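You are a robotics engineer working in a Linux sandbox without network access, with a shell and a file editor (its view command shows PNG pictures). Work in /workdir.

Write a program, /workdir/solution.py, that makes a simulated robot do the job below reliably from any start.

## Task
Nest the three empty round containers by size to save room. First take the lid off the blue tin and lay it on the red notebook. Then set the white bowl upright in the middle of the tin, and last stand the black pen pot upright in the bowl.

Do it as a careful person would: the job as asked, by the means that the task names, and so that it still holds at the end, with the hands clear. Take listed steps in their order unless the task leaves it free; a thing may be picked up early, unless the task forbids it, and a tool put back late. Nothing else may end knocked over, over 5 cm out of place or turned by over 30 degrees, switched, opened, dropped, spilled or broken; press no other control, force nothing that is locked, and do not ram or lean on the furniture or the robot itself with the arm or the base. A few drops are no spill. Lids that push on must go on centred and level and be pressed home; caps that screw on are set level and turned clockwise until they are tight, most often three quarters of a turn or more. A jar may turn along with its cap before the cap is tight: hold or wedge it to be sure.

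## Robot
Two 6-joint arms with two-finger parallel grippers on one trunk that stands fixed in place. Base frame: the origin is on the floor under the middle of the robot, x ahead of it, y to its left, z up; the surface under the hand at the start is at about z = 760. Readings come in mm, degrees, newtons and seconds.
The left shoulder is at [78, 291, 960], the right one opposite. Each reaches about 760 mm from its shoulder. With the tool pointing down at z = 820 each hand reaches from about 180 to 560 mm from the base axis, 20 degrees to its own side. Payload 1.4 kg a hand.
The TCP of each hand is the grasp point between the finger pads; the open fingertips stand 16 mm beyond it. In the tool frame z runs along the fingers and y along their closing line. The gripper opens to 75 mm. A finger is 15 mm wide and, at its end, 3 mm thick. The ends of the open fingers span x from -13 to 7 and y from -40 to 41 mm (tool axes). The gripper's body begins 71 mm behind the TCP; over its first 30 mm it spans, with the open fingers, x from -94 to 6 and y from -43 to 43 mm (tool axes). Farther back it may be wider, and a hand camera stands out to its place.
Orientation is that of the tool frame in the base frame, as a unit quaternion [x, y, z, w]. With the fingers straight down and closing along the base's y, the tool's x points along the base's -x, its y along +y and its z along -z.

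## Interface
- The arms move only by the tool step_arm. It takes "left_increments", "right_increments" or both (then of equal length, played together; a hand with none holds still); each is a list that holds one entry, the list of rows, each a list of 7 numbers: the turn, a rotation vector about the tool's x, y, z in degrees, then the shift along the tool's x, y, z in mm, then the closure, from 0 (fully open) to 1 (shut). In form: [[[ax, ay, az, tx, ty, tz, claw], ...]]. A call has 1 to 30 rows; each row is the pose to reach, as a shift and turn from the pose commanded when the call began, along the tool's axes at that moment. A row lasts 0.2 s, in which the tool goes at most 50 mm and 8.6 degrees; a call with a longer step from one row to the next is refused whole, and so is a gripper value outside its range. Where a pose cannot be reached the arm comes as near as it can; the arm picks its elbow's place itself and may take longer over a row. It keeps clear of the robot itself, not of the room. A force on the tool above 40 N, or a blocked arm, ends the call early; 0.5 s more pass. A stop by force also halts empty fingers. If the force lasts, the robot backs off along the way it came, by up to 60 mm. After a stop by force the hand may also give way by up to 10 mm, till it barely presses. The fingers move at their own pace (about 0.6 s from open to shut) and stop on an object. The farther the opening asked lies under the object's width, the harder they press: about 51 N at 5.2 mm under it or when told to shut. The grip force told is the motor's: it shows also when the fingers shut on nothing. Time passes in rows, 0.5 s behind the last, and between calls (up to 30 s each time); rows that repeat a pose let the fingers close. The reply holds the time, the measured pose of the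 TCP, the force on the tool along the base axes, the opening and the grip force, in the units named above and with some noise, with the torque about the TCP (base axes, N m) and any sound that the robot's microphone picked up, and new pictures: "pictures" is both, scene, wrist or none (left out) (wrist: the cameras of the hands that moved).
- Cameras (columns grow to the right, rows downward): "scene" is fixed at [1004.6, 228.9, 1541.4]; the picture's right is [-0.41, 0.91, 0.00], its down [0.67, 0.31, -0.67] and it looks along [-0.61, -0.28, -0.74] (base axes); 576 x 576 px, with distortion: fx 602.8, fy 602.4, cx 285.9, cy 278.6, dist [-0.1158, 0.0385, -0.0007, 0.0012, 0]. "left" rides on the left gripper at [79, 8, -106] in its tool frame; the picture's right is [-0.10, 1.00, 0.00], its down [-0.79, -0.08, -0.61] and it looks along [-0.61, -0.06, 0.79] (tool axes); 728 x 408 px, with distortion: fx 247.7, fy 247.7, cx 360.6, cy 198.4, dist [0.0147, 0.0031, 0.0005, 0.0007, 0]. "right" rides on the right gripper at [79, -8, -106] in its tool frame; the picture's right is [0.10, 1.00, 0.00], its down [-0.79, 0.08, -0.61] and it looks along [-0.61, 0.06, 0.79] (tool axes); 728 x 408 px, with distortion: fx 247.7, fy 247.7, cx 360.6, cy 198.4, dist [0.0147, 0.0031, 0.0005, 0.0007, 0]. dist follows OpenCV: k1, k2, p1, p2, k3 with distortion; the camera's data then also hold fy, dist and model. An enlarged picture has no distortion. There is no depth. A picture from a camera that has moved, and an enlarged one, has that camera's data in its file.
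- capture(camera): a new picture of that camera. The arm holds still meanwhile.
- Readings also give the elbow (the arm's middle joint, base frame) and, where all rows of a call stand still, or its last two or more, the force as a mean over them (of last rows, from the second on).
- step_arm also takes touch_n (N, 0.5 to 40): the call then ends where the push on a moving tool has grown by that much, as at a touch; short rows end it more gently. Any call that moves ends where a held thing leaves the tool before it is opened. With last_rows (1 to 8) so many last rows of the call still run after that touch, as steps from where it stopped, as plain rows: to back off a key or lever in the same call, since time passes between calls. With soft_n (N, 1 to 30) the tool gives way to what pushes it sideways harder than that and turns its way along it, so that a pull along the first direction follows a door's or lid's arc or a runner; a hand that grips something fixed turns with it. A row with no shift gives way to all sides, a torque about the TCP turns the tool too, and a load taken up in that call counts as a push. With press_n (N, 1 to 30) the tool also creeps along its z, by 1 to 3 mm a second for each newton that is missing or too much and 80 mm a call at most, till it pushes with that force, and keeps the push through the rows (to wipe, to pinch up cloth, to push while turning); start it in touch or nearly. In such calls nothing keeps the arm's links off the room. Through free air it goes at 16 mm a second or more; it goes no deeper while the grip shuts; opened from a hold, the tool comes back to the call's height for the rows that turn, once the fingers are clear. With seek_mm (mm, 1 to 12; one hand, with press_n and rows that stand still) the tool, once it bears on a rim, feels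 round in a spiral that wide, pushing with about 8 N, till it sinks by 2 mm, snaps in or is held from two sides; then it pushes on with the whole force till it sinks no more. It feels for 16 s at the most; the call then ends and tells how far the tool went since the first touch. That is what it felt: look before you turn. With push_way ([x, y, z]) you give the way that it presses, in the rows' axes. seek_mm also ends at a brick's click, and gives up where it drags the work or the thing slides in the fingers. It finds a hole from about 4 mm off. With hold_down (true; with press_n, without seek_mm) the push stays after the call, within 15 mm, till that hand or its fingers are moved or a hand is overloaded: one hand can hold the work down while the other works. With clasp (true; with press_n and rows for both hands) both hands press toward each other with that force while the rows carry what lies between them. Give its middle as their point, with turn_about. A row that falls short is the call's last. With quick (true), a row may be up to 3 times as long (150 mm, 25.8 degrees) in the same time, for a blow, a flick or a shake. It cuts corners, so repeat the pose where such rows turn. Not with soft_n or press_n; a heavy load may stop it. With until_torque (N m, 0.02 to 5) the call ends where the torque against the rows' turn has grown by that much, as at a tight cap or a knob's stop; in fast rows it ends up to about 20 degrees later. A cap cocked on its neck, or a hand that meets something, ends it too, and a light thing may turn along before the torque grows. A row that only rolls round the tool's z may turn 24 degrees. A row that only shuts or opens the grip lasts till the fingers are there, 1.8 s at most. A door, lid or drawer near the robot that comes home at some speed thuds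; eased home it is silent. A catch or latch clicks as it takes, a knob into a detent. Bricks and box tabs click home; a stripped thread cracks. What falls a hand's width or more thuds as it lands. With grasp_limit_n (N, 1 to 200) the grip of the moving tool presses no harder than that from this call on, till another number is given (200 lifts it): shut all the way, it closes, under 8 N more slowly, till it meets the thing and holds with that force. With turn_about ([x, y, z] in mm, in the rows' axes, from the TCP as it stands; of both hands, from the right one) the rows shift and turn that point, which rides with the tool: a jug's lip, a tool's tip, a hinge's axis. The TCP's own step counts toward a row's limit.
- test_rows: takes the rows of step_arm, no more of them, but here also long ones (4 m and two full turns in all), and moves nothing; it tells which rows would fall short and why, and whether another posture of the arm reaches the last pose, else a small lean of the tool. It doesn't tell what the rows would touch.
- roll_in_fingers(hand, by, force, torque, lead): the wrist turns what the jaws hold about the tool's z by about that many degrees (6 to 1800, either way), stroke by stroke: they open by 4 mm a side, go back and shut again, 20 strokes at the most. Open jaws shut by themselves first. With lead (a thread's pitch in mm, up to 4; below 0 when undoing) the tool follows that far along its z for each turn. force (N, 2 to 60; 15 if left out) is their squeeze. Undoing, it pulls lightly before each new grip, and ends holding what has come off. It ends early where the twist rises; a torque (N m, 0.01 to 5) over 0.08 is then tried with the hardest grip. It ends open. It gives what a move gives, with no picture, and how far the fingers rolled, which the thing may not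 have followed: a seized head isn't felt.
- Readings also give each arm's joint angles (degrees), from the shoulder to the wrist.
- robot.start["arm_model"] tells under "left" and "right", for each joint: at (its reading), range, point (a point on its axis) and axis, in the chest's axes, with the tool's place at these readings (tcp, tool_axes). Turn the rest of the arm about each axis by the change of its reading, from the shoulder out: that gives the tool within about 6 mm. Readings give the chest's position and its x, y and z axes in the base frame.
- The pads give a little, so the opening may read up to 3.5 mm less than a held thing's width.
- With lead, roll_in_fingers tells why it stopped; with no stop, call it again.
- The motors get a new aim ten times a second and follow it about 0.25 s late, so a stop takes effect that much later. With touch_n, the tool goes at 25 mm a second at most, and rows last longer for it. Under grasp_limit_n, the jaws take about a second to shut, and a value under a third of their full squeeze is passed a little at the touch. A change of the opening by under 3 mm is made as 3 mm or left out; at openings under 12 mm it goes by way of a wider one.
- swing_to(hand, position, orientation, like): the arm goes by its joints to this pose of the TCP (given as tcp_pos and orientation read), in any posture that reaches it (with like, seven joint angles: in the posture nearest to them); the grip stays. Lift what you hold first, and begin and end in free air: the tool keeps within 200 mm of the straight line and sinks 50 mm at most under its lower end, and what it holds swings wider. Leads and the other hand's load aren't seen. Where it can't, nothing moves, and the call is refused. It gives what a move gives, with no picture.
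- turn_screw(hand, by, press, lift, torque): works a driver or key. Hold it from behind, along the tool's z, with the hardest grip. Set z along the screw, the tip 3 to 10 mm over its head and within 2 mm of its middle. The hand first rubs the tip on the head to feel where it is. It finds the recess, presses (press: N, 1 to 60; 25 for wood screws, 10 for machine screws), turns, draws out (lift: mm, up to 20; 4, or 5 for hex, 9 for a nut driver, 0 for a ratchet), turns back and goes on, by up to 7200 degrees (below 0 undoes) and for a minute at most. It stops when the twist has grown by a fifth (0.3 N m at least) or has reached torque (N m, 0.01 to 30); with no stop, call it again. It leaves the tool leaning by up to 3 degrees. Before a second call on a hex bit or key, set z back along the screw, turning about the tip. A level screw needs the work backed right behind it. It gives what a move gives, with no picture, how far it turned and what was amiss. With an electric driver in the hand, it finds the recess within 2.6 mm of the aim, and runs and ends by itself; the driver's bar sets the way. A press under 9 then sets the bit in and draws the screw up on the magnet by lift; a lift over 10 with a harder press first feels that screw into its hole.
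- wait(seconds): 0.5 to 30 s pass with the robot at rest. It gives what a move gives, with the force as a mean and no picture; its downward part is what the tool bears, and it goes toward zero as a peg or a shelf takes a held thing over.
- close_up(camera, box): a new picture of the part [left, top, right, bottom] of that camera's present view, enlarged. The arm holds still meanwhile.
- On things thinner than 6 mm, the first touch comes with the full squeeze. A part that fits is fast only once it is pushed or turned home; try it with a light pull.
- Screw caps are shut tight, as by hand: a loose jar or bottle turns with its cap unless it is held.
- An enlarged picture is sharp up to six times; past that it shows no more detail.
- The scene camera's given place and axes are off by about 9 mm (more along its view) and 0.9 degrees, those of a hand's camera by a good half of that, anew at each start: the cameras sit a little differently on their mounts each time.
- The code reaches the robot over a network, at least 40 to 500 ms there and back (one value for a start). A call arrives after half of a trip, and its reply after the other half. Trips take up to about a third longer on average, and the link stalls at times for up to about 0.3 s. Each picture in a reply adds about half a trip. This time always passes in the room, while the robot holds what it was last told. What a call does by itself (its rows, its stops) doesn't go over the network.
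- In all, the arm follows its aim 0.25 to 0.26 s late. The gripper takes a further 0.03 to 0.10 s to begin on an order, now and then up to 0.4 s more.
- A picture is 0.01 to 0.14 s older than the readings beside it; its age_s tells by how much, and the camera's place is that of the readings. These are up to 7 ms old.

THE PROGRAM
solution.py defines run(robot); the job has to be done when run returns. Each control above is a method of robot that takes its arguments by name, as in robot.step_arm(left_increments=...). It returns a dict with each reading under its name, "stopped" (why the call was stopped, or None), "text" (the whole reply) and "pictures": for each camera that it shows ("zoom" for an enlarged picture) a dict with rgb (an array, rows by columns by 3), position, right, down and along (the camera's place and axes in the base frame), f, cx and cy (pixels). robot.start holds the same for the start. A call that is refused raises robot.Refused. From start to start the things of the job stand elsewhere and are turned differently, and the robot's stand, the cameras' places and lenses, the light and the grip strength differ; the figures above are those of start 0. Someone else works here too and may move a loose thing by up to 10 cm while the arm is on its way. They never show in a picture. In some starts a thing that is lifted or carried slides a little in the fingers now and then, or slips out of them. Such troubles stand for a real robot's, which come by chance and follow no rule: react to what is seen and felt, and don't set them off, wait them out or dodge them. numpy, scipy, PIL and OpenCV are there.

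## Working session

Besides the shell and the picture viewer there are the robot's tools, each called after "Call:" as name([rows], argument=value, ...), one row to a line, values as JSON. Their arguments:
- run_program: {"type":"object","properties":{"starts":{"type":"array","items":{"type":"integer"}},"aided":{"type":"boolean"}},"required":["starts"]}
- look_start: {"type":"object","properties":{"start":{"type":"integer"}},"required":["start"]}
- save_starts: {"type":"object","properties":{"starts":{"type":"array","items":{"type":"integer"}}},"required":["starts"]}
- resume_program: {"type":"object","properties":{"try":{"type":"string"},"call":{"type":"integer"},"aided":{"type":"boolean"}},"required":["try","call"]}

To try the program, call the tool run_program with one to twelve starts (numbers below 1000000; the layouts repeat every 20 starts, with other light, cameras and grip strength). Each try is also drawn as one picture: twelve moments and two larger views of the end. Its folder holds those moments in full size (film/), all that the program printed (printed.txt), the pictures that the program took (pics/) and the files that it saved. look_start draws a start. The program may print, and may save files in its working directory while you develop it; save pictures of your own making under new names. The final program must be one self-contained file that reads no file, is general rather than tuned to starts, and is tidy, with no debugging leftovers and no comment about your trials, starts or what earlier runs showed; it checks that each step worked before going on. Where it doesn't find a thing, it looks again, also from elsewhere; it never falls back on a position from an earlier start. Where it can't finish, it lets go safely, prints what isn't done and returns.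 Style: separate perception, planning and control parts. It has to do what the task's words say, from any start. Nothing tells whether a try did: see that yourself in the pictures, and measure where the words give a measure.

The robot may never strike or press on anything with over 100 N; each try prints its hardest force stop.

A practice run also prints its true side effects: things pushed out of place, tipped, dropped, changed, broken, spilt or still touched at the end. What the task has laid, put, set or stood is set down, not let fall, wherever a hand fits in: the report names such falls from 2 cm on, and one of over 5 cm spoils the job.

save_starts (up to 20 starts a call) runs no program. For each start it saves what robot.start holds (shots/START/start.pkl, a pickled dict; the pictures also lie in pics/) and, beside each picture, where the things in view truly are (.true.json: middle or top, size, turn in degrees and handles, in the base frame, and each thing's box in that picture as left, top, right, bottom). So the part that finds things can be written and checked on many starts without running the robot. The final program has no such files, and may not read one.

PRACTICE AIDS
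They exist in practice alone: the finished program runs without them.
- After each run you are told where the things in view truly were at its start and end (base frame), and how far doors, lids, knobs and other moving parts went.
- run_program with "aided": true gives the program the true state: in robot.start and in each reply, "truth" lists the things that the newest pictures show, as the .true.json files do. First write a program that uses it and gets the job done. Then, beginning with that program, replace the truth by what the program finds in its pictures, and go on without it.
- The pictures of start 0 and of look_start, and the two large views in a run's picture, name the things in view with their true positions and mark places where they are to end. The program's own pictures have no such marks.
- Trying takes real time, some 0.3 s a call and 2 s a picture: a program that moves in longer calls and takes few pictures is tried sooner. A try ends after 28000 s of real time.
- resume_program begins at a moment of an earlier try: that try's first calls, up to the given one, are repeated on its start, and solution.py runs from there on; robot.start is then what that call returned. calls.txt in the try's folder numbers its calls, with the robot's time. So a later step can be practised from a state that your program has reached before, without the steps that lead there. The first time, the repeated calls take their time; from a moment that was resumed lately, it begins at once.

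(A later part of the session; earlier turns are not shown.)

```bash
cd /workdir; for s in 4 8; do echo "== $s"; grep "PRINT\|pick_up\|DROP\|put_aside\|survey\|STOP\|grasps" runs/014_start$s/trace.txt | sed -E 's/notebook \[.*//; s/PRINT Setback: //; s/ +/ /g' | cut -c1-170 | awk 'NR>7' | head -62; done
```

```text
== 4
[39 59s] pick_up lid
[39 59s] grasps [('right', 0.8, 20), ('right', 1.0, 26), ('right', 1.0, 14)]
[73 125s] survey []tin [477.9 -31.9 760. ] 0.0; lid [ 399.3 -272. 773. ] 0.0; bowl [688.2 190. 760. ] 0.0; pen pot [ 674.2 -176.6 760. ] 0.0; 
[73 125s] pick_up bowl
[73 125s] grasps [('left', 1.1, 19), ('left', 1.1, 19), ('left', 1.2, 16)]
[88 173s] DROP bowl [499.2 -8.9 841.3]
[91 180s] test drop.
[91 180s] the bowl is no longer in the hand.
[105 192s] survey []tin [476.3 -30.7 760. ] 0.0; lid [ 399.3 -272. 773. ] 0.0; bowl [479.3 -26.7 767. ] 0.0; pen pot [ 674.2 -176.6 760. ] 0.0; 
[105 192s] pick_up pen pot
[105 192s] grasps [('right', 2.5, 45), ('right', 2.8, 40), ('right', 3.1, 45)]
[118 239s] DROP pen pot [509.2 -50.1 866. ]
[121 245s] test drop.
[121 245s] the pen pot is no longer in the hand.
[139 254s] survey ['pen pot']tin [476.3 -30.8 760. ] 0.0; lid [ 399.3 -272. 773. ] 0.0; bowl [479.1 -26.7 767. ] 0.0; pen pot [512.1 -48.1 900.3] 0.6; 
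[155 254s] survey ['pen pot']tin [476.2 -30.7 760. ] 0.0; lid [ 399.3 -272. 773. ] 0.0; bowl [479.1 -26.8 767. ] 0.0; pen pot [512.1 -48.1 900.3] 0.6; 
[158 342s] pick_up pen pot
[158 342s] grasps []
[158 342s] no hand can take the pen pot to its place.
[172 342s] survey ['pen pot']tin [476.3 -30.8 760. ] 0.0; lid [ 399.3 -272. 773. ] 0.0; bowl [479.1 -26.8 767. ] 0.0; pen pot [1067.3 -456.5 818.4] 88.6; 
[186 342s] survey ['pen pot']tin [476.2 -30.7 760. ] 0.0; lid [ 399.3 -272. 773. ] 0.0; bowl [479.1 -26.8 767. ] 0.0; pen pot [1067.3 -456.5 818.4] 88.6; 
[189 415s] pick_up pen pot
[189 415s] grasps []
[189 415s] no hand can take the pen pot to its place.
[203 415s] survey []tin [476.3 -30.8 760. ] 0.0; lid [ 399.3 -272. 773. ] 0.0; bowl [479.1 -26.8 767. ] 0.0; pen pot [432.6 18.5 809.9] 92.3; 
[203 415s] pick_up pen pot
[203 415s] grasps []
[203 415s] no hand can take the pen pot to its place.
[219 415s] survey ['pen pot']tin [476.2 -30.7 760. ] 0.0; lid [ 399.3 -272. 773. ] 0.0; bowl [479.1 -26.8 767. ] 0.0; pen pot [432.6 18.5 809.9] 92.3; 
[235 415s] survey ['pen pot']tin [476.2 -30.7 760. ] 0.0; lid [ 399.3 -272. 773. ] 0.0; bowl [479.1 -26.8 767. ] 0.0; pen pot [432.6 18.5 809.9] 92.3; 
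[238 536s] pick_up pen pot
[238 536s] grasps []
[238 536s] no hand can take the pen pot to its place.
[252 536s] survey ['pen pot']tin [476.3 -30.8 760. ] 0.0; lid [ 399.3 -272. 773. ] 0.0; bowl [479.1 -26.8 767. ] 0.0; pen pot [1116.3 -508. 798.7] 88.3; 
[266 536s] survey ['pen pot']tin [476.3 -30.7 760. ] 0.0; lid [ 399.3 -272. 773. ] 0.0; bowl [479.1 -26.8 767. ] 0.0; pen pot [1116.3 -508. 798.7] 88.3; 
[269 624s] pick_up pen pot
[269 624s] grasps []
[269 624s] no hand can take the pen pot to its place.
[283 624s] survey ['pen pot']tin [476.2 -30.7 760. ] 0.0; lid [ 399.3 -272. 773. ] 0.0; bowl [479.1 -26.8 767. ] 0.0; pen pot [1114.8 -507. 799. ] 88.3; 
[297 624s] survey ['pen pot']tin [476.2 -30.7 760. ] 0.0; lid [ 399.3 -272. 773. ] 0.0; bowl [479.1 -26.8 767. ] 0.0; pen pot [1114.8 -507. 799. ] 88.3; 
[300 713s] pick_up pen pot
[300 713s] grasps []
[300 713s] no hand can take the pen pot to its place.
[314 713s] survey ['pen pot']tin [476.3 -30.8 760. ] 0.0; lid [ 399.3 -272. 773. ] 0.0; bowl [479.1 -26.8 767. ] 0.0; pen pot [1148.9 -465.2 785.8] 92.6; 
[328 713s] survey ['pen pot']tin [476.3 -30.8 760. ] 0.0; lid [ 399.3 -272. 773. ] 0.0; bowl [479.1 -26.8 767. ] 0.0; pen pot [1148.9 -465.2 785.8] 92.6; 
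[331 800s] pick_up pen pot
[331 800s] grasps []
[331 800s] no hand can take the pen pot to its place.
[345 800s] survey ['pen pot']tin [476.2 -30.7 760. ] 0.0; lid [ 399.3 -272. 773. ] 0.0; bowl [479.1 -26.8 767. ] 0.0; pen pot [1117.2 -511.2 798.1] 88.2; 
[359 800s] survey ['pen pot']tin [476.2 -30.7 760. ] 0.0; lid [ 399.3 -272. 773. ] 0.0; bowl [479.1 -26.8 767. ] 0.0; pen pot [1117.2 -511.2 798.1] 88.2; 
[362 881s] pick_up pen pot
[362 881s] grasps []
[362 881s] no hand can take the pen pot to its place.
[376 881s] survey ['pen pot']tin [476.2 -30.7 760. ] 0.0; lid [ 399.3 -272. 773. ] 0.0; bowl [479.1 -26.8 767. ] 0.0; pen pot [1116.1 -509.2 798.4] 88.4; 
[390 881s] survey []tin [476.2 -30.7 760. ] 0.0; lid [ 399.3 -272. 773. ] 0.0; bowl [479.1 -26.8 767. ] 0.0; pen pot [437. 8.9 823.7] 100.0; 
[390 881s] pick_up pen pot
[390 881s] grasps []
[390 881s] no hand can take the pen pot to its place.
[406 881s] survey []tin [476.2 -30.7 760. ] 0.0; lid [ 399.3 -272. 773. ] 0.0; bowl [479.1 -26.8 767. ] 0.0; pen pot [501. -48.1 802.3] 58.4; 
[406 881s] pick_up pen pot
[406 881s] grasps [('left', 3.8, 80), ('left', 3.8, 79), ('left', 3.9, 82)]
[445 1081s] survey []tin [476.2 -30.7 760. ] 0.0; lid [ 399.3 -272. 773. ] 0.0; bowl [479.1 -26.7 767. ] 0.0; pen pot [478.9 -25.4 781. ] 0.0; 
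== 8
[41 62s] pick_up lid
[41 62s] grasps [('right', 0.8, 8), ('right', 0.9, 0), ('right', 1.0, 15)]
[75 122s] survey []tin [451.8 -74.9 760. ] 0.0; lid [ 297.7 -311.5 773. ] 0.0; bowl [626.9 126. 760. ] 0.0; pen pot [ 616.9 -156.3 760. ] 0.0; 
[75 122s] pick_up bowl
[75 122s] grasps [('left', 0.6, 19), ('left', 0.6, 19), ('left', 0.7, 16)]
[90 164s] DROP bowl [451.6 -73.6 844.7]
[93 170s] test drop.
[93 170s] the bowl is no longer in the hand.
[107 182s] survey []tin [450.2 -75.9 760. ] 0.0; lid [ 297.7 -311.5 773. ] 0.0; bowl [455.6 -75.5 767. ] 0.0; pen pot [ 616.9 -156.3 760. ] 0.0; 
[107 182s] pick_up pen pot
[107 182s] grasps [('right', 1.5, 35), ('right', 1.5, 35), ('right', 1.6, 30)]
[114 208s] the pen pot is not where it was.
[131 214s] survey []tin [450.2 -75.9 760. ] 0.0; lid [ 297.7 -311.5 773. ] 0.0; bowl [455.6 -75.5 767. ] 0.0; pen pot [ 541.8 -204.9 760. ] 0.0; 
[131 214s] pick_up pen pot
[131 214s] grasps [('right', 1.1, 30), ('right', 1.3, 20), ('right', 1.4, 30)]
[145 279s] DROP pen pot [455.6 -76.1 866.2]
[148 285s] test drop.
[148 285s] the pen pot is no longer in the hand.
[166 293s] survey []tin [450.2 -76. 760. ] 0.0; lid [ 297.7 -311.5 773. ] 0.0; bowl [455.5 -75.5 767. ] 0.0; pen pot [451.3 -80.9 781. ] 7.4; 
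[166 293s] pick_up pen pot
[166 293s] grasps [('right', 1.3, 23), ('right', 1.3, 24), ('right', 1.6, 28)]
[199 384s] survey []tin [450.3 -75.9 760. ] 0.0; lid [ 297.7 -311.5 773. ] 0.0; bowl [455.5 -75.5 767. ] 0.0; pen pot [455. -76.1 781. ] 0.0; 
[199 384s] PRINT Done: the lid lies on the notebook, the bowl stands in the tin and the pen pot in the bowl.
```

View /workdir/runs/014_start4/film.png

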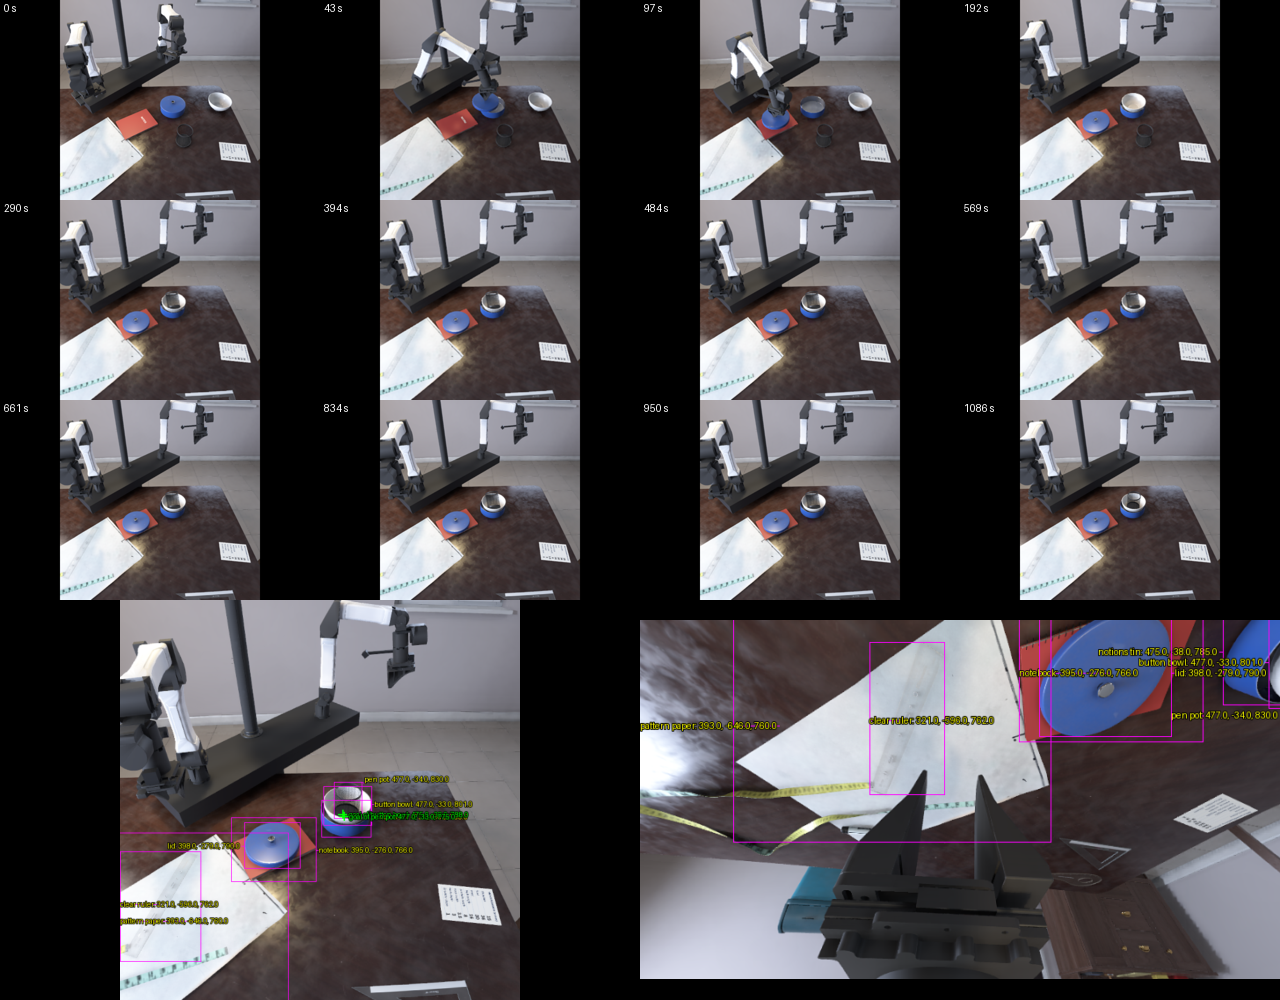

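```bash
cd /workdir && ls && wc -l src/* && cat dev/build.sh && cat src/a1_head.py src/a2_things.py
```

```text
dev
pics
runs
shots
solution.py
src
start0
  100 src/a1_head.py
   79 src/a2_things.py
  436 src/b_perc.py
  127 src/b_z_eyes.py
  103 src/c_kin.py
  241 src/d_plan.py
  151 src/e_ctrl.py
  234 src/f_job.py
 1471 total
#!/bin/bash
cd /workdir; cat src/[a-f]*.py > solution.py
if [ "$1" != final ]; then cat dev/harness.py >> solution.py; fi
python3 -m py_compile solution.py && wc -l solution.py; rm -rf __pycache__
"""Nest the containers: lid onto the notebook, bowl into the tin, pen pot into the bowl.

Lengths are in mm, angles in degrees, poses are 4 x 4 matrices in the base frame.
A round thing's frame has its origin in the middle of its underside and z along its axis.
"""
from dataclasses import dataclass, field, replace

import cv2
import numpy as np
from scipy import linalg, ndimage
from scipy.spatial.transform import Rotation

TABLE_Z = 760.0
HANDS = ("left", "right")


class Setback(Exception):
    """A step did not work out; the job looks again and starts that step anew."""


# ======================================================================================
# Geometry
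# ======================================================================================

X, Y, Z = np.eye(3)


def pose_of(position=(0.0, 0.0, 0.0), rotation=np.eye(3)):
    position, rotation = np.asarray(position, float), np.asarray(rotation, float)
    pose = np.zeros(np.broadcast_shapes(position.shape[:-1], rotation.shape[:-2]) + (4, 4))
    pose[..., :3, :3], pose[..., :3, 3], pose[..., 3, 3] = rotation, position, 1.0
    return pose


def turn(axis, degrees=1.0):
    vectors = np.multiply.outer(np.asarray(degrees, float), axis)
    matrices = Rotation.from_rotvec(vectors.reshape(-1, 3), degrees=True).as_matrix()
    return pose_of(rotation=matrices.reshape(vectors.shape[:-1] + (3, 3)))


def turn_vector(pose):
    return Rotation.from_matrix(pose[..., :3, :3]).as_rotvec(degrees=True)


def inverse(pose):
    return np.linalg.inv(pose)


def place(pose):
    return pose[..., :3, 3]


def moved(pose, offset):
    return pose_of(offset) @ pose


def transform(pose, points):
    return points @ np.swapaxes(pose[..., :3, :3], -1, -2) + place(pose)[..., None, :]


def length(vectors):
    return np.linalg.norm(vectors, axis=-1)


def level_distance(first, second):
    return length((place(first) - place(second))[..., :2])


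def unit(vectors):
    return vectors / np.maximum(length(vectors), 1e-9)[..., None]


def angle_between(first, second):
    return np.degrees(np.arctan2(length(np.cross(first, second)), np.sum(first * second, -1)))


def lean(pose):
    return angle_between(pose[..., :3, 2], Z)


def aligned(pose, axis):
    """The pose turned the shortest way, about its origin, till its z lies along the axis."""
    swing = turn(unit(np.cross(pose[:3, 2], axis)), angle_between(pose[:3, 2], axis))
    return pose_of(place(pose), swing[:3, :3] @ pose[:3, :3])


def blend(first, last, shares):
    """Poses on the straight way between two poses."""
    shares = np.asarray(shares, float)
    rotations = first @ turn(turn_vector(inverse(first) @ last), shares)
    positions = place(first) + np.multiply.outer(shares, place(last) - place(first))
    return pose_of(positions, rotations[..., :3, :3])


def revolve(profile, count):
    """Points on the surface that a list of (radius, height) sweeps about z."""
    profile = np.asarray(profile, float)
    angles = np.linspace(0.0, 2 * np.pi, count, endpoint=False)[:, None]
    return np.stack(np.broadcast_arrays(profile[:, 0] * np.cos(angles),
                                        profile[:, 0] * np.sin(angles), profile[:, 1]), -1)


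# ======================================================================================
# The things
# ======================================================================================

@dataclass(frozen=True, eq=False)
class Thing:
    """A thing's shape. Profiles and sections are lists of (radius, height) about its z.

    wall is its shell and rim the height of its widest part. A camera sees edges around its
    solids, along both sides of its rings, at the flanks of its tubes and along its lines.
    Fallen, it may lean by up to most_lean.
    """
    name: str
    wall: tuple = ()
    rim: float = 0.0
    solids: tuple = ()
    rings: tuple = ()
    tubes: tuple = ()
    lines: tuple = ()
    colour: str = "grey"
    newtons: float = 0.0
    most_lean: float = 0.0

    def middle(self, pose):
        """The middle of the rim when the thing has that pose."""
        return place(pose) + self.rim * pose[..., :3, 2]

    def surface(self, pose, count=20):
        return transform(pose, revolve(self.wall, count).reshape(-1, 3))


def band(inner, outer, low, high):
    return (inner, low), (outer, low), (outer, high), (inner, high)


LID_SEAT = 36.0
LID_TOP = ((80.2, 0.0), (80.2, 12.2), (79.7, 14.2), (78.3, 15.6), (76.4, 16.1))
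LID_KNOB = ((6.0, 25.9), (8.8, 28.0), (9.5, 30.5), (8.8, 33.0), (7.0, 34.0))
BOWL_SIDE = ((34.0, 0.0), (51.0, 16.0), (55.0, 20.5), (58.4, 25.0), (62.1, 30.0), (65.3, 35.0), (67.9, 40.0),
             (70.1, 45.0), (71.8, 50.0), (73.1, 55.0), (74.2, 60.5), (75.0, 66.3), (74.7, 66.7))

LID = Thing("lid", ((80, 0), (80, 16), (10, 16), (10, 34), (0, 34)), 16.0,
            solids=(LID_TOP, LID_KNOB), colour="blue", newtons=0.65, most_lean=45.0)
SEATED_LID = replace(LID, solids=(((76.8, -LID_SEAT), (77.9, 1.0 - LID_SEAT)) + LID_TOP, LID_KNOB), most_lean=0.0)
TIN = Thing("tin", ((0, 0), (78, 0), (78, 50)), 50.0, solids=(((76.8, 0.0), (77.9, 1.0), (77.9, 50.0)),),
            rings=(band(77.0, 77.9, 49.5, 50.0),), colour="blue")
BOWL = Thing("bowl", ((0, 0), (34, 0), (58, 25), (70, 45), (75, 67)), 67.0,
             solids=(BOWL_SIDE,), colour="white", newtons=3.5, most_lean=60.0)
POT = Thing("pen pot", ((0, 0), (41, 0), (41, 49), (41, 97)), 94.0, tubes=((40.0, 8.0, 88.0),),
            rings=(band(38.1, 40.8, 89.9, 96.4), band(39.6, 40.9, 0.2, 5.9)), newtons=1.3, most_lean=90.0)
NOTEBOOK = Thing("notebook", ((0, 0), (125, 0)))
NOTEBOOK_SIZE, NOTEBOOK_TOP = np.array([150.0, 210.0]), TABLE_Z + 13.0

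SEATS = {LID: NOTEBOOK, BOWL: TIN, POT: BOWL}
SEAT_HEIGHTS = {LID: 0.0, BOWL: 7.0, POT: 14.0}

FINGER_EDGE = np.array([(-28.3, 0.5, -13.1), (-17.8, -0.1, 0.0), (-9.1, -0.1, 9.7), (-4.7, -0.1, 14.4), (5.3, 0.0, 14.8),
                        (6.0, 2.6, 15.2), (5.8, 5.1, 2.8), (5.8, 7.7, -12.2), (5.8, 11.9, -22.3), (5.6, 17.6, -35.3)])
FINGER_BASE = np.array([(7.0, 0.0, -70.0), (7.0, 30.0, -70.0), (-60.0, 0.0, -50.0), (-60.0, 22.0, -50.0)])


def standing_height(shape):
    return TABLE_Z + (LID_SEAT if shape is SEATED_LID else 0.0)


def is_over_its_seat(thing, pose, poses):
    seat = SEATS.get(thing)
    return seat in poses and level_distance(pose, poses[seat]) < (85.0 if thing is LID else 45.0)


def without(poses, *things):
    return {thing: pose for thing, pose in poses.items() if thing not in things}


def both_fingers(points, opening):
    """Points of one finger, with y counted from its pad, on both fingers in the tool frame."""
    return tuple((points + opening / 2 * Y) * (1, side, 1) for side in (-1, 1))
```

```bash
cd /workdir && cat src/f_job.py
```

```text
@dataclass
class Load:
    """A thing in a hand; hold is its pose in the tool frame and origin the pose it was taken from."""
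    thing: Thing
    arm: Arm
    hold: np.ndarray
    origin: np.ndarray
    setbacks: int = 0

    @property
    def pose(self):
        return self.arm.pose @ self.hold

    def upright_at(self, position):
        """The tool's pose that has the thing upright at that position."""
        return pose_of(position, aligned(self.pose, Z)[:3, :3]) @ inverse(self.hold)


class Job:
    """Puts each thing in its place in turn, looking before and after every move that matters."""

    ROUNDS = 20
    THINGS = (LID, TIN, BOWL, POT, NOTEBOOK)

    def __init__(self, robot):
        self.planner = Planner(robot.start)
        self.arms = {hand: Arm(robot, self.planner.arms[hand]) for hand in HANDS}
        self.eyes = Eyes(robot, self.arms)
        self.poses, self.ground = self.eyes.poses, []
        self.load, self.tried = None, []

    def run(self):
        for _ in range(self.ROUNDS):
            try:
                if self.advance():
                    print("Done: the lid lies on the notebook, the bowl stands in the tin and the pen pot in the bowl.")
                    return
            except Setback as setback:
                print(f"Setback: {setback}.")
        self.give_up()

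    def undone(self):
        return [thing for thing, seat in SEATS.items() if self.eyes.looks(thing) in self.eyes.missing
                or thing not in self.poses or seat not in self.poses or not is_in_place(thing, self.poses)]

    def advance(self):
        """Do the next step, or go on with the one that was cut short; tells whether all is done."""
        if self.load is not None:
            self.load.setbacks += 1
            self.watch_load()
            self.eyes.survey([thing for thing in self.THINGS if thing is not self.load.thing])
            if self.load.setbacks > 1 or SEATS[self.load.thing] in self.eyes.missing:
                self.put_aside()
        if self.load is None:
            self.look_around()
            if not self.undone():
                return True
            thing = self.undone()[0]
            if self.eyes.looks(thing) in self.eyes.missing or len(self.poses) < len(self.THINGS):
                raise Setback(f"the {self.eyes.missing[0].name} is not to be seen")
            if thing is BOWL and is_over_its_seat(POT, self.poses[POT], self.poses):
                self.pick_up(POT, spare_spots(POT, self.poses[POT], self.poses, self.ground)[0])
                self.put_aside()
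                return False
            self.pick_up(thing, goal_of(thing, self.poses))
        self.set_down(goal_of(self.load.thing, self.poses), SEATS[self.load.thing])
        return False

    def give_up(self):
        for action in (self.put_aside, self.lower_and_let_go, self.look_around):
            try:
                action()
            except Setback as setback:
                print(f"Setback: {setback}.")
        for thing in self.undone():
            print(f"Not done: the {thing.name} is not in its place at the {SEATS[thing].name}.")

    def travel(self, arm, tool):
        way = self.planner.route(arm.hand, arm.pose, tool, self.poses)
        if way is None:
            raise Setback(f"the {arm.hand} arm finds no way")
        arm.follow(way, 32.0)

    def clear_hands(self):
        for arm in self.arms.values():
            if length(place(arm.kinematics.rest()) - place(arm.pose)) > 40.0:
                arm.opening = arm.opening or 35.0
                self.travel(arm, arm.kinematics.rest())

    def look_around(self):
        """With the hands clear, find every thing; the hands' cameras help where the scene camera fails."""
        self.clear_hands()
        self.eyes.survey(self.THINGS)
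        if self.eyes.missing:
            self.eyes.survey(self.THINGS)
        for arm in self.arms.values():
            for outlook in arm.kinematics.outlooks():
                if self.eyes.missing:
                    self.travel(arm, outlook)
                    view = self.eyes.wrist(arm)
                    for shape in self.eyes.missing:
                        self.eyes.search(shape, view, enlarge=False)
            self.clear_hands()
        self.ground += [place(pose) for pose in self.poses.values()]

    def sight(self, arm, thing, spread, within):
        """Find the thing in the hand's camera, and learn from that where the hand truly is."""
        shape, known, view = self.eyes.looks(thing), self.poses[thing], self.eyes.wrist(arm)
        sighting = locate(view, shape, known, spread)
        if not sighting or length(shape.middle(sighting.pose) - shape.middle(known)) > within:
            raise Setback(f"the {thing.name} is not where it was")
        arm.learn(shape, inverse(arm.pose) @ sighting.pose, known, view.noise(place(known)), afresh=True)

    def pick_up(self, thing, goal):
        """Take the thing with a grasp that also serves for setting it down at the goal."""
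        pose = self.poses[thing]
        grasps = self.planner.grasps(thing, self.poses, goal)
        if not grasps:
            raise Setback(f"no hand can take the {thing.name} to its place")
        grasp = min(grasps, key=lambda grasp: grasp.cost + 1.5 * sum(map(grasp.is_like, self.tried)))
        self.tried.append(grasp)
        arm, tool = self.arms[grasp.hand], grasp.tool
        look, near = self.planner.stations(tool, pose[:3, 2])
        arm.opening = PINCHES[thing].opening
        self.travel(arm, look)
        stand_by = arm.joints
        try:
            self.sight(arm, thing, Eyes.UNSURE, 45.0)
            arm.settle(near, 20.0, 4.0)
            stand_by = arm.joints
            self.sight(arm, thing, (4.0, 4.0, 1.5), 14.0)
            arm.settle(tool, 8.0, 3.0)
            self.sight(arm, thing, (3.0, 3.0, 1.2), 9.0)
            arm.settle(tool, 5.0, 2.0)
            if arm.distance_to(tool) > 5.0:
                raise Setback(f"the {arm.hand} hand does not get to the {thing.name}")
            arm.set_fingers(0.0)
            if not arm.holds_something:
                raise Setback(f"the fingers missed the {thing.name}")
        except Setback:
            arm.set_fingers(PINCHES[thing].opening)
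            arm.follow(arm.kinematics.pose(stand_by), 10.0)
            arm.kinematics.forget()
            raise
        self.load = Load(thing, arm, inverse(arm.pose) @ pose, pose)
        arm.bear(thing.newtons, place(self.load.hold @ pose_of(0.45 * thing.rim * Z)))
        arm.settle(moved(arm.pose, 25.0 * Z), 8.0, 8.0)
        self.watch_load()

    def watch_load(self, seat=None):
        """Measure how the thing sits in the hand and where it is; tells whether it was seen against its seat."""
        load, arm, thing = self.load, self.load.arm, self.load.thing
        self.poses[thing] = load.pose
        if not arm.holds_something:
            self.load = None
            arm.bear()
            raise Setback(f"the {thing.name} is no longer in the hand")
        tool, wrist = arm.pose, self.eyes.wrist(arm)
        close = locate_held(wrist, thing, tool, load.hold)
        if close:
            load.hold = inverse(tool) @ close.pose
        around = [thing.surface(load.pose)] + ([seat.surface(self.poses[seat])] if seat in (TIN, BOWL) else [])
        scene = self.eyes.scene(np.vstack(around))
        far = locate(scene, thing, load.pose, (7.0, 7.0, 3.0)) or locate(scene, thing, load.pose, Eyes.UNSURE)
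        if far:
            surprise = length(np.cross(place(far.pose) - place(load.pose), scene.axes[2])) > 12.0
            arm.learn(thing, load.hold, far.pose, scene.noise(place(far.pose)), afresh=surprise)
        self.poses[thing] = load.pose
        if seat is NOTEBOOK:
            self.eyes.search(NOTEBOOK, self.eyes.scene())
        if seat in (None, NOTEBOOK):
            return bool(close or far)
        from_afar = self.eyes.confirm(seat, Eyes.STANDING, scene) and bool(far)
        known, wrist.things = self.poses[seat], {**self.poses, thing: tool @ load.hold}
        below = locate(wrist, seat, tool @ inverse(arm.pose) @ known, (3.0, 3.0, 1.0) if from_afar else Eyes.LOOSE)
        if below:
            arm.learn(seat, inverse(tool) @ below.pose, known, 6.0 * wrist.noise(place(known)), afresh=not from_afar)
            self.poses[thing] = load.pose
        return from_afar or bool(below)

    def set_down(self, goal, seat=None):
        """Carry the load to the goal, which follows its seat, and lower it in stages."""
        load, arm, thing = self.load, self.load.arm, self.load.thing
        way = self.planner.carry(arm.hand, thing, load.hold, arm.pose, goal, self.poses)
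        if way is None:
            raise Setback(f"the {thing.name} can't be carried to its place")
        arm.follow(way, 16.0)
        seen = seat is None
        for height in (25.0, 8.0, -1.5):
            seen |= self.watch_load(seat)
            before, goal = goal, goal if seat is None else goal_of(thing, self.poses)
            if not seen or level_distance(goal, before) > 20.0:
                raise Setback(f"the {seat.name} is not where it was")
            over = load.upright_at((*place(goal)[:2], place(load.pose)[2]))
            arm.settle(over, 8.0, 4.0 if height > 0 else 2.5)
            if height > 0:
                arm.settle(load.upright_at(place(goal) + height * Z), 10.0, 2.5)
            else:
                arm.follow(load.upright_at(place(goal) + height * Z), 3.0)
        self.watch_load()
        if level_distance(load.pose, goal) > (10.0 if seat in (TIN, BOWL) else 25.0) or place(load.pose)[2] > place(goal)[2] + 9.0:
            raise Setback(f"the {thing.name} did not come to its place")
        self.let_go()

    def let_go(self):
        load, arm = self.load, self.load.arm
        arm.unload()
        self.poses[load.thing], self.load = load.pose, None
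        arm.set_fingers(PINCHES[load.thing].release)
        arm.follow(standing_off(arm.pose, 40.0, 0.0), 10.0)

    def put_aside(self):
        """Set the load down on a free part of the table that the hand can reach."""
        load = self.load
        if load is not None:
            for spot in spare_spots(load.thing, load.origin, self.poses, self.ground):
                if self.planner.carry(load.arm.hand, load.thing, load.hold, load.arm.pose, spot, self.poses) is not None:
                    return self.set_down(spot)
            raise Setback(f"there is no place for the {load.thing.name}")

    def lower_and_let_go(self):
        """Put the load down on whatever is under it."""
        load = self.load
        if load is not None:
            floor = moved(load.arm.pose, -300.0 * Z)
            rise = Obstacles(without(self.poses, load.thing)).lift(floor, carried_balls(load.thing, load.hold), -2.0)
            load.arm.follow(moved(floor, rise * Z), 4.0)
            self.let_go()


def run(robot):
    Job(robot).run()
```

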